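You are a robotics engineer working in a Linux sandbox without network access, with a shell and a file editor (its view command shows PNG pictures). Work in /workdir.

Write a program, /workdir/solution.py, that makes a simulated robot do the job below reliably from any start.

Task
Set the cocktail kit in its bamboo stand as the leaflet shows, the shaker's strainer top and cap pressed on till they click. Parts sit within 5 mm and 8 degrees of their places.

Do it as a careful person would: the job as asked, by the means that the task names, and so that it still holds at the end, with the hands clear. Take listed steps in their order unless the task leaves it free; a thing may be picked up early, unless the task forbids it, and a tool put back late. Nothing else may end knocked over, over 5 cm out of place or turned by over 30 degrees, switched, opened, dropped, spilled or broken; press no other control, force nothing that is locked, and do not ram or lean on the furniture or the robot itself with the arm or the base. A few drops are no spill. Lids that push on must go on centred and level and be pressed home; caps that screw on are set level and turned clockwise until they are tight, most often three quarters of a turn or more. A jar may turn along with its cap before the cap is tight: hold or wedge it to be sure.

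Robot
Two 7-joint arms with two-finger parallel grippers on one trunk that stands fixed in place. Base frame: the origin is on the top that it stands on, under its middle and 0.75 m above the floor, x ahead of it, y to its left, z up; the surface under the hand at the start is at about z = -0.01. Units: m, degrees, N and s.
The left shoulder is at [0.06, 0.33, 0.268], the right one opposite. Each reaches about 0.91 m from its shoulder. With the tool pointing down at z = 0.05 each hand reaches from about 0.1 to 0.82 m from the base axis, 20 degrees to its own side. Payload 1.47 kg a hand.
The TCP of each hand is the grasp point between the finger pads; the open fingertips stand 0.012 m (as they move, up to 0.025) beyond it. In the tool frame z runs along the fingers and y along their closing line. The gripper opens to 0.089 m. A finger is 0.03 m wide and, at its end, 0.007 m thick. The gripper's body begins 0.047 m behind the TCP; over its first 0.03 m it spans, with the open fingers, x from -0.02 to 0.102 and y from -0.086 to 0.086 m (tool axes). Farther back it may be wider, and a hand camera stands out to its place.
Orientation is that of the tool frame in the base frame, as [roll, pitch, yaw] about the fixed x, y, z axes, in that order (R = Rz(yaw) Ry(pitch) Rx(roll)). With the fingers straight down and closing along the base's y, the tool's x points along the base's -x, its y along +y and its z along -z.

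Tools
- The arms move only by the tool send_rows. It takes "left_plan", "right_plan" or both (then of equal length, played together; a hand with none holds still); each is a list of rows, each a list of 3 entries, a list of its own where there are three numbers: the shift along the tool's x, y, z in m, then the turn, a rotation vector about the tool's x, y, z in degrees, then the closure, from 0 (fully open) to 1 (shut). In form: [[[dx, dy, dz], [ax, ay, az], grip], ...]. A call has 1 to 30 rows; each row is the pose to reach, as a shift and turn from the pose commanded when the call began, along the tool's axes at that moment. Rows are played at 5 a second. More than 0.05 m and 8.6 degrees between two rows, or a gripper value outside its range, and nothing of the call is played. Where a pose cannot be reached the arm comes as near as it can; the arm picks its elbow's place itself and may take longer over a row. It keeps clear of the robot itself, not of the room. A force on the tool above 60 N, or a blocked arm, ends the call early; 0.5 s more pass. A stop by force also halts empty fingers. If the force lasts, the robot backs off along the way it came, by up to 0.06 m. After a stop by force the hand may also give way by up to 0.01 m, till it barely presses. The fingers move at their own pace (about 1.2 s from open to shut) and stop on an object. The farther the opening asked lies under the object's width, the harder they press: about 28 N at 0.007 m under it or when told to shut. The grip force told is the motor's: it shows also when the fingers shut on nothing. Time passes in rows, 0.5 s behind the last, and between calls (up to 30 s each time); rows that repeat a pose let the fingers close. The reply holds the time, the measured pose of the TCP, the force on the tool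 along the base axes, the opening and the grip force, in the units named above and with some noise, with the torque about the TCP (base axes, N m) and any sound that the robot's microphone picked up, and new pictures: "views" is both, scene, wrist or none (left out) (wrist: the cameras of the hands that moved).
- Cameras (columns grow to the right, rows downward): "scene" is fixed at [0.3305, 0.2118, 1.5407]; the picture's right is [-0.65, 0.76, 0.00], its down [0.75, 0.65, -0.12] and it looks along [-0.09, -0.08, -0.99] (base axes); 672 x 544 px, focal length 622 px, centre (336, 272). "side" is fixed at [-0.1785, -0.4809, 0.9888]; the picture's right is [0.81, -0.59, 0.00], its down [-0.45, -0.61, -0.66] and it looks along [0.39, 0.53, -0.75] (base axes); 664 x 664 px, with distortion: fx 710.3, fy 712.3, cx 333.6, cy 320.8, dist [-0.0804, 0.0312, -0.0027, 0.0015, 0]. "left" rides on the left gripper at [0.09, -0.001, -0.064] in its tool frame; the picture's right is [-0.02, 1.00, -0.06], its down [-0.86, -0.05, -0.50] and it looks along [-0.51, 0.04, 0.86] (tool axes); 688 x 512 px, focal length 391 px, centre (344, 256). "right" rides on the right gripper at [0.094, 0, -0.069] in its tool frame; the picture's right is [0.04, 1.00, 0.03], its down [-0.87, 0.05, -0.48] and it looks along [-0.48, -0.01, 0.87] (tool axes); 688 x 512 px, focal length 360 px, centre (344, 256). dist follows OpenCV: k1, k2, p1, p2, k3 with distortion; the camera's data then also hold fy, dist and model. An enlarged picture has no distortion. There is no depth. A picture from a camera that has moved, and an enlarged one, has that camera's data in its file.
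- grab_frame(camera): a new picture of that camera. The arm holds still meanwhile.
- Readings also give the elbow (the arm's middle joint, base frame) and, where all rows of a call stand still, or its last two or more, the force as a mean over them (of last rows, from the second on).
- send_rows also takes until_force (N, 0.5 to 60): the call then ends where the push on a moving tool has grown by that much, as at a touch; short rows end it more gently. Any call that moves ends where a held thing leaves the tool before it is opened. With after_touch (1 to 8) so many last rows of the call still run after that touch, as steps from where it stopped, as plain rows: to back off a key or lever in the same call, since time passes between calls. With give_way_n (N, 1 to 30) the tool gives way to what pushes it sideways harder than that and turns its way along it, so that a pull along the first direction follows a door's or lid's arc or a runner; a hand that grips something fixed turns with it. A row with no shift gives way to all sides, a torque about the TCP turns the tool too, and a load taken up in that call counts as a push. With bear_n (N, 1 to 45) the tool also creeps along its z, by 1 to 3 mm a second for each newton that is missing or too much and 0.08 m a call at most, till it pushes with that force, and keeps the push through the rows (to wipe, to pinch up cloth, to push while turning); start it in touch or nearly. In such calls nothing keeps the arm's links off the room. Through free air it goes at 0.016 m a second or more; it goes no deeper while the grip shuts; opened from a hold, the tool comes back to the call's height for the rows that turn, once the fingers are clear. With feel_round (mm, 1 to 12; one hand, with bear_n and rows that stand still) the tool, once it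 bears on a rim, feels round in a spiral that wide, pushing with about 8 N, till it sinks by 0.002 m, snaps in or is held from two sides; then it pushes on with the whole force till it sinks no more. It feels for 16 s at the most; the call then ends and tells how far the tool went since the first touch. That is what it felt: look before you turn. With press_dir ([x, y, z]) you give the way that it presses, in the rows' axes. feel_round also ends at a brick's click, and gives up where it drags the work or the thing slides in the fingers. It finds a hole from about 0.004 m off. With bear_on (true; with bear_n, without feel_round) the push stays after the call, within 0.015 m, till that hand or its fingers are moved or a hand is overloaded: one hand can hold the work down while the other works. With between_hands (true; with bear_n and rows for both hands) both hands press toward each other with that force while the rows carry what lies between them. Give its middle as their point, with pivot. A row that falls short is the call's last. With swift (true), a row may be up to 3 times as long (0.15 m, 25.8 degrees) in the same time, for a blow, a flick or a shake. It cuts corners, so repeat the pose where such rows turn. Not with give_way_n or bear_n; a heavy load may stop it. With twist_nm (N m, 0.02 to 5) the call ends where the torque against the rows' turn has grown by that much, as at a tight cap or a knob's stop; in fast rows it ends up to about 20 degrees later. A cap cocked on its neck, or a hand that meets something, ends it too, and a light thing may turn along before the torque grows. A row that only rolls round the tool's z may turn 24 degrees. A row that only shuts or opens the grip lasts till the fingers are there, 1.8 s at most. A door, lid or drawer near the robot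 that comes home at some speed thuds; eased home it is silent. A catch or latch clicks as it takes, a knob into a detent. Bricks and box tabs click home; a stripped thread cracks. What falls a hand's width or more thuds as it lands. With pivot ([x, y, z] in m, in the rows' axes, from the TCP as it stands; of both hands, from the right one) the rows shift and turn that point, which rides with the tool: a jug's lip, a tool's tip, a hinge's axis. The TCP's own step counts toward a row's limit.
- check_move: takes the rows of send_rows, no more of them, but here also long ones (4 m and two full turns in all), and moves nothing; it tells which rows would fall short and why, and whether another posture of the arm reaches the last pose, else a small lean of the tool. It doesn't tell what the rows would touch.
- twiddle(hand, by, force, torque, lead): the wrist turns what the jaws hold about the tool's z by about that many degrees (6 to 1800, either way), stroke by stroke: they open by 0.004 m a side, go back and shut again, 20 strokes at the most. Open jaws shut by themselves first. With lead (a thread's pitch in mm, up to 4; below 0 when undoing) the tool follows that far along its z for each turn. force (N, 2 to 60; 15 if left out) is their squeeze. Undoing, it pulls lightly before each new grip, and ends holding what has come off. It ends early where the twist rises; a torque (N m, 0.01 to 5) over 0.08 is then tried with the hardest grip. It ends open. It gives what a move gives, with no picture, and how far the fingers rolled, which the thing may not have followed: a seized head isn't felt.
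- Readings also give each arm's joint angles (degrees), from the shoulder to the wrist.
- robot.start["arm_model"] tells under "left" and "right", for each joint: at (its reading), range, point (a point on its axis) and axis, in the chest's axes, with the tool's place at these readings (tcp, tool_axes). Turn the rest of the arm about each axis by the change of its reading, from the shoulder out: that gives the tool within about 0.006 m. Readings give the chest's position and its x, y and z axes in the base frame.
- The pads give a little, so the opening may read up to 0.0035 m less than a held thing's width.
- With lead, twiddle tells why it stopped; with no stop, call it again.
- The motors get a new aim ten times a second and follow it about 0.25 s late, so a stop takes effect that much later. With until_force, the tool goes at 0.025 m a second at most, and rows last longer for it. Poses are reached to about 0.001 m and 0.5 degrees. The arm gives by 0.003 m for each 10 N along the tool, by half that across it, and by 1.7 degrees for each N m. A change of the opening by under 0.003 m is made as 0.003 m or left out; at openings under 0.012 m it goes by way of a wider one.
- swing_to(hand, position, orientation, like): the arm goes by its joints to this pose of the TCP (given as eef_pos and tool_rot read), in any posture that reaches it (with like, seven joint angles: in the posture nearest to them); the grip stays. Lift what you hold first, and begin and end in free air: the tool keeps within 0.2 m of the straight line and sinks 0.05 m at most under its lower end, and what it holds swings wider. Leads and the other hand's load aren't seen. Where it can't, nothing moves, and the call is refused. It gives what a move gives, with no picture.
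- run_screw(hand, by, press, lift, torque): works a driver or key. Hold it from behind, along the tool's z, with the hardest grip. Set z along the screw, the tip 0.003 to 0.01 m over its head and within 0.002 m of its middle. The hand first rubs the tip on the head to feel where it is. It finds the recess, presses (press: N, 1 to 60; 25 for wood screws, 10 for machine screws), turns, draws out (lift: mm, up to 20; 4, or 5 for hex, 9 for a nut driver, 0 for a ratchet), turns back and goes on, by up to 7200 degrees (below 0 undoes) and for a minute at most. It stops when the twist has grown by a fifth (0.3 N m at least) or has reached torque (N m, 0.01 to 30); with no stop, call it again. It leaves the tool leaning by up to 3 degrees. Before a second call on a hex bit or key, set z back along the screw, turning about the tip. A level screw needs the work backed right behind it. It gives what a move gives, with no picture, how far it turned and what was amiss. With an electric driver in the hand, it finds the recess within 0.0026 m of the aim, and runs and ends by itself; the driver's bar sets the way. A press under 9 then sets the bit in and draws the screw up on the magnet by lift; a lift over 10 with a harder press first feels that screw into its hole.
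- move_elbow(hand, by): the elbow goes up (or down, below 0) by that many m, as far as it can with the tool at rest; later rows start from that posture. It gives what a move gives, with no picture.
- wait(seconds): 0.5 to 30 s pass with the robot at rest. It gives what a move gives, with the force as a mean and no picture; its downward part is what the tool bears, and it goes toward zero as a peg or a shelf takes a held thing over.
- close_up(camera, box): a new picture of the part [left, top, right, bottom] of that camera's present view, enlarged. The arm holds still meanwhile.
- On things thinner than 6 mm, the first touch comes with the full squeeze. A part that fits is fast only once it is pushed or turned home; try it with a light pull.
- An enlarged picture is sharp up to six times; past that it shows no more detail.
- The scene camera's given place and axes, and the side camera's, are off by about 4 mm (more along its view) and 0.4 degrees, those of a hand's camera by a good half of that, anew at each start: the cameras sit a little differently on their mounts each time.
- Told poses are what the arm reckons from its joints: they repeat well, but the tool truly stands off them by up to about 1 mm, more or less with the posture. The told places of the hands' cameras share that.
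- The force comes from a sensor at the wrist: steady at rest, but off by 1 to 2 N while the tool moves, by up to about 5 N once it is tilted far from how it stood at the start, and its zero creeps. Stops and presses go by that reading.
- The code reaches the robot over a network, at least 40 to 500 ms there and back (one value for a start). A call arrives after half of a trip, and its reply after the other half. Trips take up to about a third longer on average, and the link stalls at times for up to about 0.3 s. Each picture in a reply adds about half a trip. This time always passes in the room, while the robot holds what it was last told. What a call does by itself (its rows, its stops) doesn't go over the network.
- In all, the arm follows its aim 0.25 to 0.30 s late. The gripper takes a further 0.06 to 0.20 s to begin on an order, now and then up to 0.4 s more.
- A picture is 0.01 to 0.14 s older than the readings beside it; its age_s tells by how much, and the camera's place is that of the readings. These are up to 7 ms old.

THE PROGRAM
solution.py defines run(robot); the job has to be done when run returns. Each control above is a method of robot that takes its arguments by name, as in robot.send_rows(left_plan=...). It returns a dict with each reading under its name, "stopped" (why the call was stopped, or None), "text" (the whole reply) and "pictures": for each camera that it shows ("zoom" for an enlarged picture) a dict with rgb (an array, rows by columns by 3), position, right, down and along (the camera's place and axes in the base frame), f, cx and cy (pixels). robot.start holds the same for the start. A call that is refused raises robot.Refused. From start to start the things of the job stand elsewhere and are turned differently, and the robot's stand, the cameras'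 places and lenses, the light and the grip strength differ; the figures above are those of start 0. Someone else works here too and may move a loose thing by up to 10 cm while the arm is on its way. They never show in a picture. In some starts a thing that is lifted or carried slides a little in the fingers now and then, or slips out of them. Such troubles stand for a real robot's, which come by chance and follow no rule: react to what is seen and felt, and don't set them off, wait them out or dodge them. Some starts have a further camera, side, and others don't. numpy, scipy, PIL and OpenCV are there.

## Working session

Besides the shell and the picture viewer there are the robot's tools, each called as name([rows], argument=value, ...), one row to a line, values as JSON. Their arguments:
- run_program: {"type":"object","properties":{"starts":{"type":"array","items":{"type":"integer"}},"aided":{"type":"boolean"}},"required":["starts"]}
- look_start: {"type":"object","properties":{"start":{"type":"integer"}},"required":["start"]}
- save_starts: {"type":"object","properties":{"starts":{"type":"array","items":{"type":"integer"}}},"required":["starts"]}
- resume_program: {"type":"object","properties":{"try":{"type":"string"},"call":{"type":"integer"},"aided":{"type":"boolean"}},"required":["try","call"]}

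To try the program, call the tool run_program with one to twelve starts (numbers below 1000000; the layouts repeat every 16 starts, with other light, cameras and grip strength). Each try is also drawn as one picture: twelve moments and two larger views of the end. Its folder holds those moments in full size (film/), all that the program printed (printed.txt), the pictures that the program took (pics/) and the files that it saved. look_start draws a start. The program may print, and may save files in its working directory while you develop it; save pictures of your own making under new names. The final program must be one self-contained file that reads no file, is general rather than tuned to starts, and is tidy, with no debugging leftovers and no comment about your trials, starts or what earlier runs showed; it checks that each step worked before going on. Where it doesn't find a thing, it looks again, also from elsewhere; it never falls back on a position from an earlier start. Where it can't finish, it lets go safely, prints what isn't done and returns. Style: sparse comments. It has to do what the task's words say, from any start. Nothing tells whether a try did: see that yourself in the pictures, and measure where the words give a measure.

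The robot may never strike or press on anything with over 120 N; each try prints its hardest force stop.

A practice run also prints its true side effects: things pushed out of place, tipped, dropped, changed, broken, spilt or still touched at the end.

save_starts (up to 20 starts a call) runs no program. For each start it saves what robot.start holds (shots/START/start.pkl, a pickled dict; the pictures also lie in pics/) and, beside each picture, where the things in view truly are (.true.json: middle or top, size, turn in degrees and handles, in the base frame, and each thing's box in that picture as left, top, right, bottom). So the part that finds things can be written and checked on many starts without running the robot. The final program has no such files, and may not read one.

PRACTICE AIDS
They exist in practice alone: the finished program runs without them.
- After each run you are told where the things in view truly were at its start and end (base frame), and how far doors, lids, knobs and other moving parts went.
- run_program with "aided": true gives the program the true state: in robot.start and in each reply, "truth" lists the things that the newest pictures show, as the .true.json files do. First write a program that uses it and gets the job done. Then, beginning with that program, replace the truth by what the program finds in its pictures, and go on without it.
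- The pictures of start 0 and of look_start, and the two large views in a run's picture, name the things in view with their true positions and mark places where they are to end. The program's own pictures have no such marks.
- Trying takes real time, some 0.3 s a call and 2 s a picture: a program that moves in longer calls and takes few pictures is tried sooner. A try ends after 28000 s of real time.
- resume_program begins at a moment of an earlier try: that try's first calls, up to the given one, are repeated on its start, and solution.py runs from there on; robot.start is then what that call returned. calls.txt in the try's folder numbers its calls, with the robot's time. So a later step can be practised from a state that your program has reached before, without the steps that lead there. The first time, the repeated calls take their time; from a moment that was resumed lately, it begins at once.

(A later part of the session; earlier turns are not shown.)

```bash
                note("table", table.middle, azimuth(table.pose[:3, 0]) / DEG)  #DEV
                self.things[TABLE] = table
                self.unknown[2:] = place_solids(table.pose, SURROUNDINGS, MM)
                return
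        raise Failed("the table was not found")

    def overview(self, scatter):
        """Pictures of the whole table."""
        spots = [(x, y, 0.02) for x in (-0.38, 0, 0.38) for y in (-0.13, 0.13)]
        spots = self.things[TABLE].point(spots + RANDOM.uniform(-1, 1, (6, 3)) * (scatter, scatter, 0))
        spots = spots[np.argsort(spots[:, 1])]
        views = []
        for arm, own in zip(self.arms.values(), (spots[3:], spots[2::-1])):
            self.park(self.mate(arm))
            for spot in own:
                if self.watch(arm, spot + 0.08 * CROSS, lambda d: -8 * d[2], distances=(0.5,), tilts=(8, 20, 30, 45),
                              without=tuple(self.things)):
                    views.append(self.rig.look(arm.hand))
        self.park(self.arms["right"])
        return views + [self.rig.look(camera) for camera in self.rig.fixed if scatter]

    def look_round(self, points, frame_points, distances):
        """Pictures of some points from the fixed cameras and, by each hand, from two sides."""
        views, sides = [], []
        for arm in self.arms.values():
            self.park(self.mate(arm))
            for _ in range(2):
                if self.watch(arm, points, lambda d: sum(3 * d @ side for side in sides) + RANDOM.uniform(0, 0.3),
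                              distances=distances, tilts=(20, 35)):
                    views.append(self.rig.look(arm.hand, frame_points))
                    sides.append(unit(self.rig.camera(arm.hand)[:3, 3] - points.mean(0)) * (1, 1, 0))
        self.park(self.arms["right"])
        return list(filter(None, views + [self.rig.look(camera, frame_points) for camera in self.rig.fixed]))

    def calibrate(self, far_views):
        """Measures the stand and the cameras' errors against each other; gives the new views."""
        stand, views = self.things[STAND], []
        marks = stand.point([(x, y, 0.052) for x in (-0.12, 0, 0.12) for y in (-0.04, 0.04)])
        for _ in range(3):
            views += self.look_round(marks, stand.corners(0.015), (0.3, 0.38))
            stand = Fit(stand, best_views(views + far_views, stand, self.room(STAND)),
                        on_table(0.003, DEG, 0.004, scale=0.02), doubt=0.002).thing
            if result := calibrate(stand, views + far_views):
                self.things[STAND], self.floor = result[0], result[0].pose[2, 3]
                self.things[TABLE].pose[2, 3] = self.floor
                self.rig.fixes.update(result[1])
                for view in views + far_views:
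                    view.pose = view.told @ self.rig.fixes[view.camera]
                return views
        raise Failed("the stand could not be measured")

    def adopt(self, fits):
        best = max(fits, key=lambda fit: fit.score + fit.bonus, default=None)
        note("found", [f"{fit.thing.shape.name} {fit.score:.2f}+{fit.bonus:.2f} {np.round(fit.thing.middle * 1e3)} {fit.thing.pose[2, 1:3].round(1)}" for fit in sorted(fits, key=lambda fit: -fit.score - fit.bonus)[:2]])  #DEV
        if best and is_seen(best):
            self.things[best.thing.shape] = best.thing

    def find_loose(self, views, area):
        """Looks for each thing whose place is not known."""
        traces = Traces(views, area, 0.003, [self.things[shape] for shape in (STAND, LEAFLET) if shape in self.things])
        for shape in LOOSE:
            if shape not in self.things:
                fits = self.fits_in_cradle(views) if shape is REST else self.fits_in_place(PART_OF[shape], views, DOUBT)
                for k, resting in enumerate(shape.resting(self.floor, self.things[STAND].scale)):
                    for fit in search(traces, resting, self.things, DOUBT):
                        fit.bonus = 0.04 * (k == 0)
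                        fits.append(fit)
                self.adopt(fits)

    def fits_in_cradle(self, views):
        """Fits of the tool rest with the muddler in its cradle; the tools hide its ends."""
        fits = []
        if muddler := self.things.get(MUDDLER):
            along = heading(azimuth(muddler.pose[:3, 2]))
            for sign, slide in itertools.product((1, -1), (-0.016, 0, 0.016)):
                T = upright(muddler.middle * (1, 1, 0) + along * slide + EZ * self.floor, azimuth(along) + sign * 90 * DEG)
                guess = Thing(REST, T @ pose(EX * CRADLE * muddler.scale), muddler.scale)
                ways = freedom([along * 0.005, EZ * MM], [EZ * 2 * DEG])
                fits.append(Fit(guess, best_views(views, guess, self.room()), ways, muddler.middle, 8, self.room(), DOUBT))
                fits[-1].bonus = 0.12
        return fits

    def fits_in_place(self, part, views, doubt=0.0, spin=np.eye(4)):
        """Fits of a part in its opening, from home to barely in."""
        fits = []
        if base := self.things.get(part.base):
            room, seated = self.room(part.shape), part.seated(base)
            ways = on_table(1.5 * MM, 0 if part.shape.turned else 6 * DEG, 2.5 * MM, 1.5 * DEG)
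            views = best_views(views, seated, room)
            for rise in np.arange(0, part.depth * base.scale, 0.007):
                fits.append(Fit(seated.at(shifted(seated.pose @ spin, EZ * rise)), views, ways, room=room, doubt=doubt))
                fits[-1].bonus = 0.04 * (rise == 0)
        return fits

    def sits(self, part):
        """Whether the part was last seen in its place."""
        if part.shape not in self.things or part.base not in self.things:
            return False
        thing, seated = self.things[part.shape], part.seated(self.things[part.base])
        return gap(thing.pose, seated.pose)[0] < 0.0045 and between(thing.pose[:3, 2], seated.pose[:3, 2]) < 6 * DEG

    def review(self, views):
        """Follows the stand if it was moved, and forgets the things that are no longer where they were."""
        stand, settled = self.things[STAND], [part.shape for part in PARTS if self.sits(part)]
        for shape in (STAND, *LOOSE):
            if (thing := self.things.get(shape)) and shape not in settled:
                room = self.room(shape)
                fit = Fit(thing, best_views(views, thing, room), on_table(0.002, DEG), room=room, doubt=DOUBT)
                if fit.share > 0.5 and not is_seen(fit):
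                    note("lost", shape.name, fit.score)  #DEV
                    del self.things[shape]
                elif is_seen(fit) and gap(fit.thing.pose, thing.pose)[0] > 0.0015:
                    self.things[shape] = fit.thing
        if STAND not in self.things:
            traces = Traces(views, stand.corners(0.15), 0.005)
            self.adopt(search(traces, STAND.resting(self.floor, stand.scale)[0], {}, DOUBT))
        new = self.things.get(STAND, stand)
        self.things[STAND] = stand.at(upright((*new.pose[:2, 3], self.floor), azimuth(new.pose[:3, 0])))
        for shape in settled:
            self.things[shape].pose = self.things[STAND].pose @ inverse(stand.pose) @ self.things[shape].pose

    def look_again(self, near):
        """Brings what is known round a place up to date."""
        near = vec(*near[:2], self.floor)
        views = self.look_round(near + 0.07 * CROSS + 0.055 * EZ, near + 0.25 * CROSS, (0.38,))
        self.review(views)
        self.find_loose(views, near + 0.3 * CROSS)
        keep("again", views, *(thing for shape, thing in self.things.items() if shape in LOOSE))  #DEV

    def refind(self, shape, near):
        if near is not None:
            self.look_again(near)
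        for scatter in (0.03, 0.1):
            if shape not in self.things:
                views = self.overview(scatter)
                self.review(views)
                self.find_loose(views, self.things[TABLE].corners())
        if shape not in self.things:
            raise Failed("it was not found")
E
cat > src/m_job.py <<'E'


# ------------------------------------------------------------------ the job

HOVER = 0.004


class Hold:
    """A part in a hand."""

    def __init__(self, part, scale, arm, grasp):
        self.part, self.scale, self.arm, self.grasp = part, scale, arm, grasp
        self.pads = apply(inverse(grasp.pose), grasp.point)
        arm.load = grasp.load(self.thing)

    @property
    def thing(self):
        return Thing(self.part.shape, self.arm.pose @ inverse(self.grasp.pose), self.scale)

    def refit(self, views, room, pushed=0.0):
        """Finds how the part now sits in the fingers; it may have been pushed that far up through them."""
        thing, pivot = self.thing, apply(self.arm.pose, self.pads)
        (x, y, z), axis = self.arm.pose[:3, :3].T, thing.pose[:3, 2]
        twists = [y * 2 * DEG, np.cross(y, axis) * 1.2 * DEG] + [axis * 2 * DEG] * (thing.shape in (STRAINER, OPENER))
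        ways = freedom([x * 0.002, z * 0.002, y * MM], twists)

        def attempt(slide, swivel):
            guess = moved(thing.at(shifted(thing.pose, axis * slide)), vec(0, 0, 0, *(y * swivel), 0), pivot)
            fit = Fit(guess, views, ways, pivot, room=room)
            fit.bonus = 0.04 * (slide == swivel == 0)
            return fit

        fit = best_fit(attempt(0.006 * k, 0) for k in range(-2, 2 + round(pushed / 0.006)))
        if not is_seen(fit):
            fit = best_fit([fit] + [attempt(0.009 * k, a * DEG) for k in (-2, -1, 0) for a in range(-42, 43, 7)])
        fit = Fit(fit.thing, views, ways, pivot, 1, room)
        note("  in hand", fit.scores.values(), apply(inverse(thing.pose), fit.thing.point(self.grasp.point / self.scale)) * 1e3 - self.grasp.point * 1e3, gap(thing.pose, fit.thing.pose)[1] / DEG)  #DEV
        keep(self.part.name, views, fit.thing)  #DEV
        if fit.score < 0.4:
            return False
        self.grasp.pose = inverse(fit.thing.pose) @ self.arm.pose
        self.arm.load = self.grasp.load(thing)
        return True


class Job(Scout):
    """Sets the parts in their places, and sets right what goes wrong."""

    def __init__(self, robot):
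        super().__init__(robot)
        self.hold = None

    def grip(self, arm, grasp):
        self.rig.set_opening(arm, max(grasp.width - 0.012, 0))
        note("  width", arm.width, grasp.width)  #DEV
        if not max(grasp.width - 0.0055, 0.0012) < arm.width < grasp.width + 0.003:
            raise Failed("the fingers did not close on it")

    def confirm(self, shape, hand):
        """Measures a loose thing from close by."""
        thing, room = self.things[shape], self.room(shape)
        ways = on_table(0.002, 0, 0.5 * MM) if thing.is_round else on_table(0.002, DEG, 0.5 * MM)
        for camera in (hand, *self.rig.fixed):
            view = self.rig.look(camera, thing.corners(0.012))
            fit = Fit(thing, [view], ways, room=room)
            note("  before grasp", camera, fit.score, fit.share, (fit.thing.middle - thing.middle) * 1e3)  #DEV
            keep(shape.name, [view], fit.thing)  #DEV
            if fit.share > 0.25:
                if fit.score < 0.48:
                    raise Failed("it is not where it was")
                self.things[shape] = fit.thing
                break
        return self.things[shape]

    def take(self, part):
        shape, thing = part.shape, self.things[part.shape]
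        way, taken = self.planner.transfer(part, thing, part.seated(self.things[part.base]),
                                           self.obstacles(), self.obstacles(shape))
        arm, grasp, relative = way.arm, way.grasp, inverse(thing.pose) @ way.pose
        note("take", part.name, arm.hand, grasp, taken)  #DEV
        self.rig.set_opening(arm, grasp.opening)
        self.enter(way)
        thing = self.confirm(shape, arm.hand)
        self.rig.glide(arm, pick_track(thing.pose @ relative)[1])
        thing = self.confirm(shape, arm.hand)
        _, near, goal, _, lifted = pick_track(thing.pose @ relative)
        self.rig.glide(arm, near, backed(goal, -0.004 * grasp.scrapes), step=0.004, until_force=4 if grasp.scrapes else 6)
        if gap(arm.pose, goal)[0] > 0.004:
            raise Failed("the fingers met something")
        self.grip(arm, grasp)
        self.hold = Hold(part, thing.scale, arm, grasp)
        self.rig.snapped = False
        del self.things[shape]
        self.rig.glide(arm, backed(arm.aim, 0, 0.004), backed(arm.aim, 0, 0.012), lifted, step=0.015)
        if taken:
            self.hand_over(self.hold, taken)

    def hand_over(self, hold, taken):
        ways = None
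        for _ in range(4):
            ways = ways or self.planner.handover(hold.arm, hold.grasp, taken, hold.thing, self.obstacles())
        if ways is None:
            raise Failed("found no place to hand it over")
        giver, taker = ways[0].arm, ways[1].arm
        self.rig.set_opening(taker, taken.opening + 0.012)
        self.enter(ways[0])
        self.travel(taker, ways[1].postures[0])
        self.rig.wait(0.5)
        seen = hold.refit([self.rig.look(hand, hold.thing.corners(0.02)) for hand in HANDS], None)
        goal = hold.thing.pose @ taken.pose
        if not seen or ball_gap(place_balls(goal, taker.hand_balls(taken.widths)), giver.balls()) < 0.002:
            raise Failed("it has slid too far to be handed over")
        self.rig.glide(taker, backed(goal, 0.05))
        self.rig.glide(taker, goal, step=0.004, until_force=6)
        if gap(taker.pose, goal)[0] > 0.004:
            raise Failed("the fingers met something")
        self.grip(taker, taken)
        giver.load = NO_BALLS
        self.hold = Hold(hold.part, hold.scale, taker, taken)
        self.rig.set_opening(giver, hold.grasp.opening)
        self.steer(giver, backed(giver.aim, 0.12))

    def bring(self, hold):
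        """Carries the part over its place, with the other hand's camera watching; gives its spin there."""
        part, arm, base = hold.part, hold.arm, self.things[hold.part.base]
        way = None
        for _ in range(3):
            way = way or self.planner.place(arm, hold.grasp, part, part.seated(base), self.obstacles())
        if way is None:
            raise Failed("found no way to its place")
        self.enter(way)
        mouth = part.above(base, 0)[:3, 3]
        own = unit(((way.pose @ arm.mount)[:3, 3] - mouth) * (1, 1, 0))
        marks = np.array([mouth + heading(a) * 0.012 + EZ * z for a in range(6) for z in (0.002, 0.02)])
        self.watch(self.mate(arm), marks, lambda d: 3 * (unit(d * (1, 1, 0)) @ own) ** 2 + d[2] + RANDOM.uniform(0, 0.3),
                   arm.bulk(way.postures[2:], NO_BALLS))
        return inverse(part.seated(base).pose) @ way.pose @ inverse(hold.grasp.pose)

    def measure(self, hold, pushed):
        """Measures the held part against its opening; tells whether it was seen."""
        part, thing, base = hold.part, hold.thing, self.things[hold.part.base]
        mouth = part.above(base, 0)[:3, 3]
        points = np.vstack([thing.corners(0.015), thing.corners() + EZ * pushed, mouth + 0.045 * CROSS])
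        views = self.look_at_stand(points, mouth, [thing])
        if part.base is not STAND and not pushed:
            fit = Fit(base, views, on_table(1.5 * MM, 0, MM, 0.6 * DEG), mouth, room=self.room(part.base, extra=[thing]))
            note("  base", fit.scores.values(), fit.steps)  #DEV
            if fit.score > 0.4:
                self.things[part.base] = fit.thing
        return hold.refit(views, self.room(), pushed)

    def insert(self, hold, tool_at):
        """Lowers the part into its opening, and feels for that if the part meets the rim."""
        arm, part = hold.arm, hold.part

        def outside():
            return part.offset(hold.thing, self.things[part.base])[2] > -0.0025

        if outside():
            self.rig.glide(arm, tool_at(HOVER - MM), tool_at(-0.006), step=MM, until_force=4)
        if outside():
            note("  blocked", part.offset(hold.thing, self.things[part.base]) * 1e3)  #DEV
            self.rig.rows(arm, [arm.aim] * 3, bear_n=7, feel_round=3, press_dir=(-arm.aim[2, :3]).tolist())
            missed = outside()
            note("  felt", part.offset(hold.thing, self.things[part.base]) * 1e3, arm.force)  #DEV
            self.rig.glide(arm, backed(arm.aim, 0, 0.55 * MM * max(arm.force[2], 0)))
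            arm.aim = arm.pose
            if missed:
                return
        self.rig.glide(arm, tool_at(-part.depth * hold.scale - 0.008), step=0.0025, until_force=5)
        note("  sunk", part.offset(hold.thing, self.things[part.base]) * 1e3 / hold.scale, arm.force)  #DEV

    def lower(self, hold, spin):
        """Looks and moves by turns till the part is seen deep in its opening; tells whether it is."""
        part, arm, planned, pushed = hold.part, hold.arm, hold.grasp.pose, 0.0
        depth = part.depth * hold.scale

        def tool_at(height):
            return part.above(self.things[part.base], height) @ spin @ hold.grasp.pose

        for _ in range(10):
            if not self.measure(hold, pushed):
                return False
            *aside, height = part.offset(hold.thing, self.things[part.base])
            lean = gap(arm.pose, tool_at(height))[1]
            note("  at", vec(*aside, height) * 1e3, lean / DEG)  #DEV
            if height < -0.55 * depth:
                return True
            if np.dot(gap(planned, hold.grasp.pose), (1, 0.06)) > 0.007:
                planned = hold.grasp.pose
                if not follow(arm, [place_track(tool_at(-depth), depth)[1:]], self.obstacles(), self.mate(arm).bulk(),
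                              hold.grasp.widths, start=arm.q):
                    return False
            if height < -0.0025 or not pushed and height < 2 * HOVER and norm(aside) < 0.002 and lean < 2 * DEG:
                self.insert(hold, tool_at)
                pushed = depth + 0.008
            else:
                lifted = backed(arm.aim, 0, max(2 * HOVER - height, 0))
                self.rig.glide(arm, lifted, tool_at(max(height - 0.02, 2 * HOVER)), tool_at(HOVER + 0.005),
                               tool_at(HOVER + MM), tool_at(HOVER), step=0.015)
                pushed = 0.0
        return False

    def seat(self, hold):
        for _ in range(3):
            try:
                if self.lower(hold, self.bring(hold)):
                    break
                self.lift_out(hold)
            except Shifted:
                self.lift_out(hold)
                self.look_again(self.things[STAND].middle)
        else:
            raise Failed("it did not go in")
        self.things[hold.part.shape] = hold.thing
        self.let_go(hold.arm)
        self.check(hold.part)

    def lift_out(self, hold):
        height = hold.part.offset(hold.thing, self.things[hold.part.base])[2]
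        self.steer(hold.arm, backed(hold.arm.aim, 0, np.clip(0.06 - height, 0, 0.1)))

    def let_go(self, arm):
        """Opens the fingers, at first only a little so that a tall part can settle, and backs away."""
        arm.load, width = NO_BALLS, arm.width
        self.rig.set_opening(arm, width + 0.004)
        self.rig.set_opening(arm, width + SPARE)
        self.steer(arm, *place_track(arm.aim, 0)[-2:])

    def check(self, part):
        seated = part.seated(self.things[part.base])
        views = self.look_at_stand(seated.corners(0.03), seated.middle)
        fit = best_fit(self.fits_in_place(part, views))
        keep("check", views, fit.thing)  #DEV
        self.things[part.shape] = fit.thing
        note("  check", fit.scores.values(), part.offset(fit.thing, self.things[part.base]) * 1e3 / seated.scale, between(fit.thing.pose[:3, 2], EZ) / DEG, tell(self, part))  #DEV
        if fit.score < 0.48 or not self.sits(part):
            raise Failed("it is not seen in its place")

    def press(self, part):
        """Presses a lid with the fingertips, harder step by step, till it clicks."""
        thing = self.things[part.shape]
        grasp = Grasp(Grip([part.shape.length / MM], 4, reach=18), 0, thing.scale, EX, 0, 1)
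        way = self.planner.touch(grasp, spins(thing.pose, ROUND) @ grasp.pose, self.obstacles(part.shape))
        arm = way.arm
        self.rig.set_opening(arm, grasp.width)
        self.enter(way)
        self.rig.glide(arm, backed(way.pose, 0.03), backed(way.pose, 0.006))
        zero = arm.force
        self.rig.glide(arm, backed(way.pose, -0.002), step=0.0015)
        for _ in range(24):
            drift = arm.pose[:3, 3] - way.pose[:3, 3]
            if self.rig.snapped or norm(arm.force - zero) > 51 or norm(drift) > 0.008:
                break
            self.rig.glide(arm, shifted(arm.aim, -0.0025 * EZ - drift * (1, 1, 0)), step=MM)
        note("  pressed", drift * 1e3, arm.force - zero)  #DEV
        self.rig.glide(arm, way.pose, backed(way.pose, 0.07), step=0.012)
        if not self.rig.snapped:
            raise Failed("it did not click")

    def square(self, part):
        """Turns the spoon's bowl square to the stand by pinching its faces."""
        seated = part.seated(self.things[STAND])
        grasp = Grasp(Grip([193], 5.5, offset=2), 0, seated.scale, EX, 0, 1)
        grasp.widths.append(0.04)
        way = self.planner.touch(grasp, seated.pose @ spins(grasp.pose, 2), self.obstacles(part.shape))
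        self.rig.set_opening(way.arm, grasp.widths[-1])
        self.enter(way)
        self.rig.glide(way.arm, backed(way.pose, 0.05))
        if self.rig.glide(way.arm, way.pose, step=0.005, until_force=5)["stopped"]:
            raise Failed("the fingers met something")
        self.grip(way.arm, grasp)
        self.let_go(way.arm)
        self.check(part)

    def put_down(self, hold):
        self.lift_out(hold)
        way = self.planner.lay(hold.arm, hold.grasp, hold.thing, self.things[TABLE], self.obstacles())
        self.enter(way)
        self.rig.glide(hold.arm, backed(way.pose, 0, 0.03))
        self.rig.glide(hold.arm, backed(way.pose, 0, -0.01), step=0.003, until_force=4)
        self.let_go(hold.arm)

    def free_hands(self):
        """Sets down what is held and takes the hands clear; gives where the part last was, if it was in a hand."""
        hold, self.hold = self.hold, None
        last = hold and hold.thing.middle
        for arm in sorted(self.arms.values(), key=lambda arm: len(arm.load)):
            for _ in range(3):
                try:
                    if len(arm.load):
                        self.put_down(hold)
                        last = hold.thing.middle
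                    elif arm.gaps(arm.q, self.obstacles(), self.mate(arm).bulk())[0, [0, 3]].min() < 0.025:
                        self.let_go(arm)
                    break
                except Failed:
                    last = hold and hold.thing.middle
        self.rig.wait(2)
        return last

    def install(self, part):
        """Sets one part; tells whether it is done."""
        near = None
        for _ in range(6):
            try:
                if part.shape not in self.things:
                    self.refind(part.shape, near)
                if not self.sits(part):
                    self.take(part)
                    self.seat(self.hold)
                self.hold = None
                if part.base is not STAND and not self.rig.snapped:
                    self.press(part)
                if part.shape is SPOON:
                    self.square(part)
                return True
            except Failed as trouble:
                note("TROUBLE", part.name, trouble)  #DEV
                print(f"The {part.name}: {trouble}.")
                near = self.free_hands()
                if part.shape in self.things:
                    near = self.things.pop(part.shape).middle
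        return False

    def inspect(self):
        """The parts that a last look finds out of their places."""
        stand = self.things[STAND]
        points = np.vstack([stand.corners(), stand.corners() + 0.18 * EZ])
        views = self.look_round(stand.middle + 0.05 * CROSS + 0.12 * EZ, points, (0.38,))
        self.review(views)
        for part in filter(self.sits, PARTS):
            fit = best_fit(self.fits_in_place(part, views, DOUBT))
            note("inspect", part.name, fit.score, fit.share, part.offset(fit.thing, self.things[part.base]) * 1e3, tell(self, part))  #DEV
            if fit.share > 0.3 and fit.score < 0.4:
                del self.things[part.shape]
        return [part for part in PARTS if not self.sits(part)]


def run(robot):
    job, undone = Job(robot), list(PARTS)
    try:
        job.survey()
        for _ in range(2):
            for part in list(undone):
                if PART_OF.get(part.base) not in undone and job.install(part):
                    undone.remove(part)
            astray = job.inspect()
            undone = [part for part in PARTS if part in undone or part in astray]
            if not undone:
                break
    except Failed as trouble:
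        print(f"Stopped: {trouble}.")
        job.free_hands()
    print("Not done: " + ", ".join(part.name for part in undone) if undone else "The kit is set.")
E
cat > /tmp/p.py <<'E'
from ed import *
sub('src/f_fit.py',('''        self.thing, self.scores, self.score, self.share = guess, {}, 0.0, 0.0
''','''        self.thing, self.scores, self.score, self.share, self.bonus = guess, {}, 0.0, 0.0, 0.0
'''),('''def calibrate(stand''','''def best_fit(fits):
    return max(fits, key=lambda fit: fit.score + fit.bonus, default=None)


def calibrate(stand'''))
sub('src/k_scout.py',('max(fits, key=lambda fit: fit.score + fit.bonus, default=None)','best_fit(fits)'))
sub('src/i_find.py',('''    if TABLE in known and np.abs(apply(inverse(known[TABLE].pose), points) / (*TABLE.corners[-1, :2], 9)).max() > 1:
''','''    if TABLE in known and not on_top_of(known[TABLE], points):
'''),('''def has_room(''','''def on_top_of(table, points):
    return (np.abs(apply(inverse(table.pose), points)[..., :2]) < TABLE.corners[-1, :2]).all()


def has_room('''),('scale=0.03 * (thing.shape in (STAND, LEAFLET)))','scale=0.03 * (doubt > MM))'))
sub('src/e_shapes.py',('''TABLE = Shape(''','''CRADLE = 107 * MM

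TABLE = Shape('''))
sub('src/j_work.py',('''    def obstacles(self):
        return Room(self.floor, [solid for thing in self.things.values() for solid in thing.solids()] + self.unknown)
''','''    def obstacles(self, *without):
        things = [thing for shape, thing in self.things.items() if shape not in (TABLE, *without)]
        return Room(self.floor, [solid for thing in things for solid in thing.solids()] + self.unknown)
'''),('if shape not in without] + list(extra)','if shape not in (TABLE, *without)] + list(extra)'))
E
./py /tmp/p.py
cat > exp/e5.py <<'E'
_run=run
def run(robot):
    try: _run(Recorder(robot))
    except Exception: note(traceback.format_exc()); raise
E
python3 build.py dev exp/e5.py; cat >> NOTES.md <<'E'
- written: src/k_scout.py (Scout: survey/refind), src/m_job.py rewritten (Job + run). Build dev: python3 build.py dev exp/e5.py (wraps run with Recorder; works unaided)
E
python3 -m pyflakes solution.py 2>&1 | head; python3 --version; cat exp/t9.py
```

```text
2243 lines
python3.13: No module named pyflakes
Python 3.13.15
from dev import *
import dev
def layout(n):
    start=pickle.load(open(f'shots/{n}/start.pkl','rb')); truth={}
    for k in (n,n+16):
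        for f in glob.glob(f'shots/{k}/pics/*.true.json'):
            d=json.load(open(f))
            for t in (d if isinstance(d,list) else d['things']): truth.setdefault(t['name'],t)
    return start,truth
def gd(g,s):
    c=apply(inverse(g.pose),g.point)
    return 'h%d w%d a%d%s pad(%d,%d)'%(g.point[2]*1e3/s+.5,g.width*1e3,between(g.pose[:3,2],-EZ)/DEG+.5,'+' if g.pose[2,0]<=1e-6 else '-',c[0]*1e3,(fingertip(g.width)-c[2])*1e3)
if __name__=='__main__':
  N=[]; dev.note=lambda *a:N.append('%s %.1f'%a)
  for n in map(int,sys.argv[1:]):
    start,truth=layout(n)
    arms={h:Arm(start,h) for h in HANDS}
    for a in arms.values(): a.q=PARKS[0]
    things={NAMES[k]:true_thing(truth,k) for k in truth if k in NAMES}
    floor=things[STAND].pose[2,3]
    room=lambda *w:Room(floor,[s for k,t in things.items() if k not in w for s in t.solids()])
    print('layout',n); P=Planner(arms); line_=''
    for p in PARTS:
        goal=p.seated(things[p.base]); t=time.time(); N.clear()
        try:
            w,tk=P.transfer(p,things[p.shape],goal,room(),room(p.shape))
            if float(N[0].split()[1])>2.9: print('  %-18s %.1fs'%(p.name,time.time()-t),N,w.arm.hand,gd(w.grasp,goal.scale),'-> '+gd(tk,goal.scale) if tk else '')
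        except Failed as e: print('  FAILED',e,time.time()-t)
        things[p.shape]=goal
```

```bash
cd /workdir && ls && wc -l src/*.py
```

```text
build.py
dev.py
ed.py
exp
mont.py
pics
py
rec.py
runs
shots
solution.py
src
src_v1
start0
v
   118 src/a_base.py
    70 src/b_kin.py
   303 src/c_body.py
   102 src/d_view.py
   223 src/e_shapes.py
   174 src/f_fit.py
   124 src/g_rig.py
   285 src/h_plan.py
   104 src/i_find.py
   129 src/j_work.py
   192 src/k_scout.py
   355 src/m_job.py
  2179 total
```

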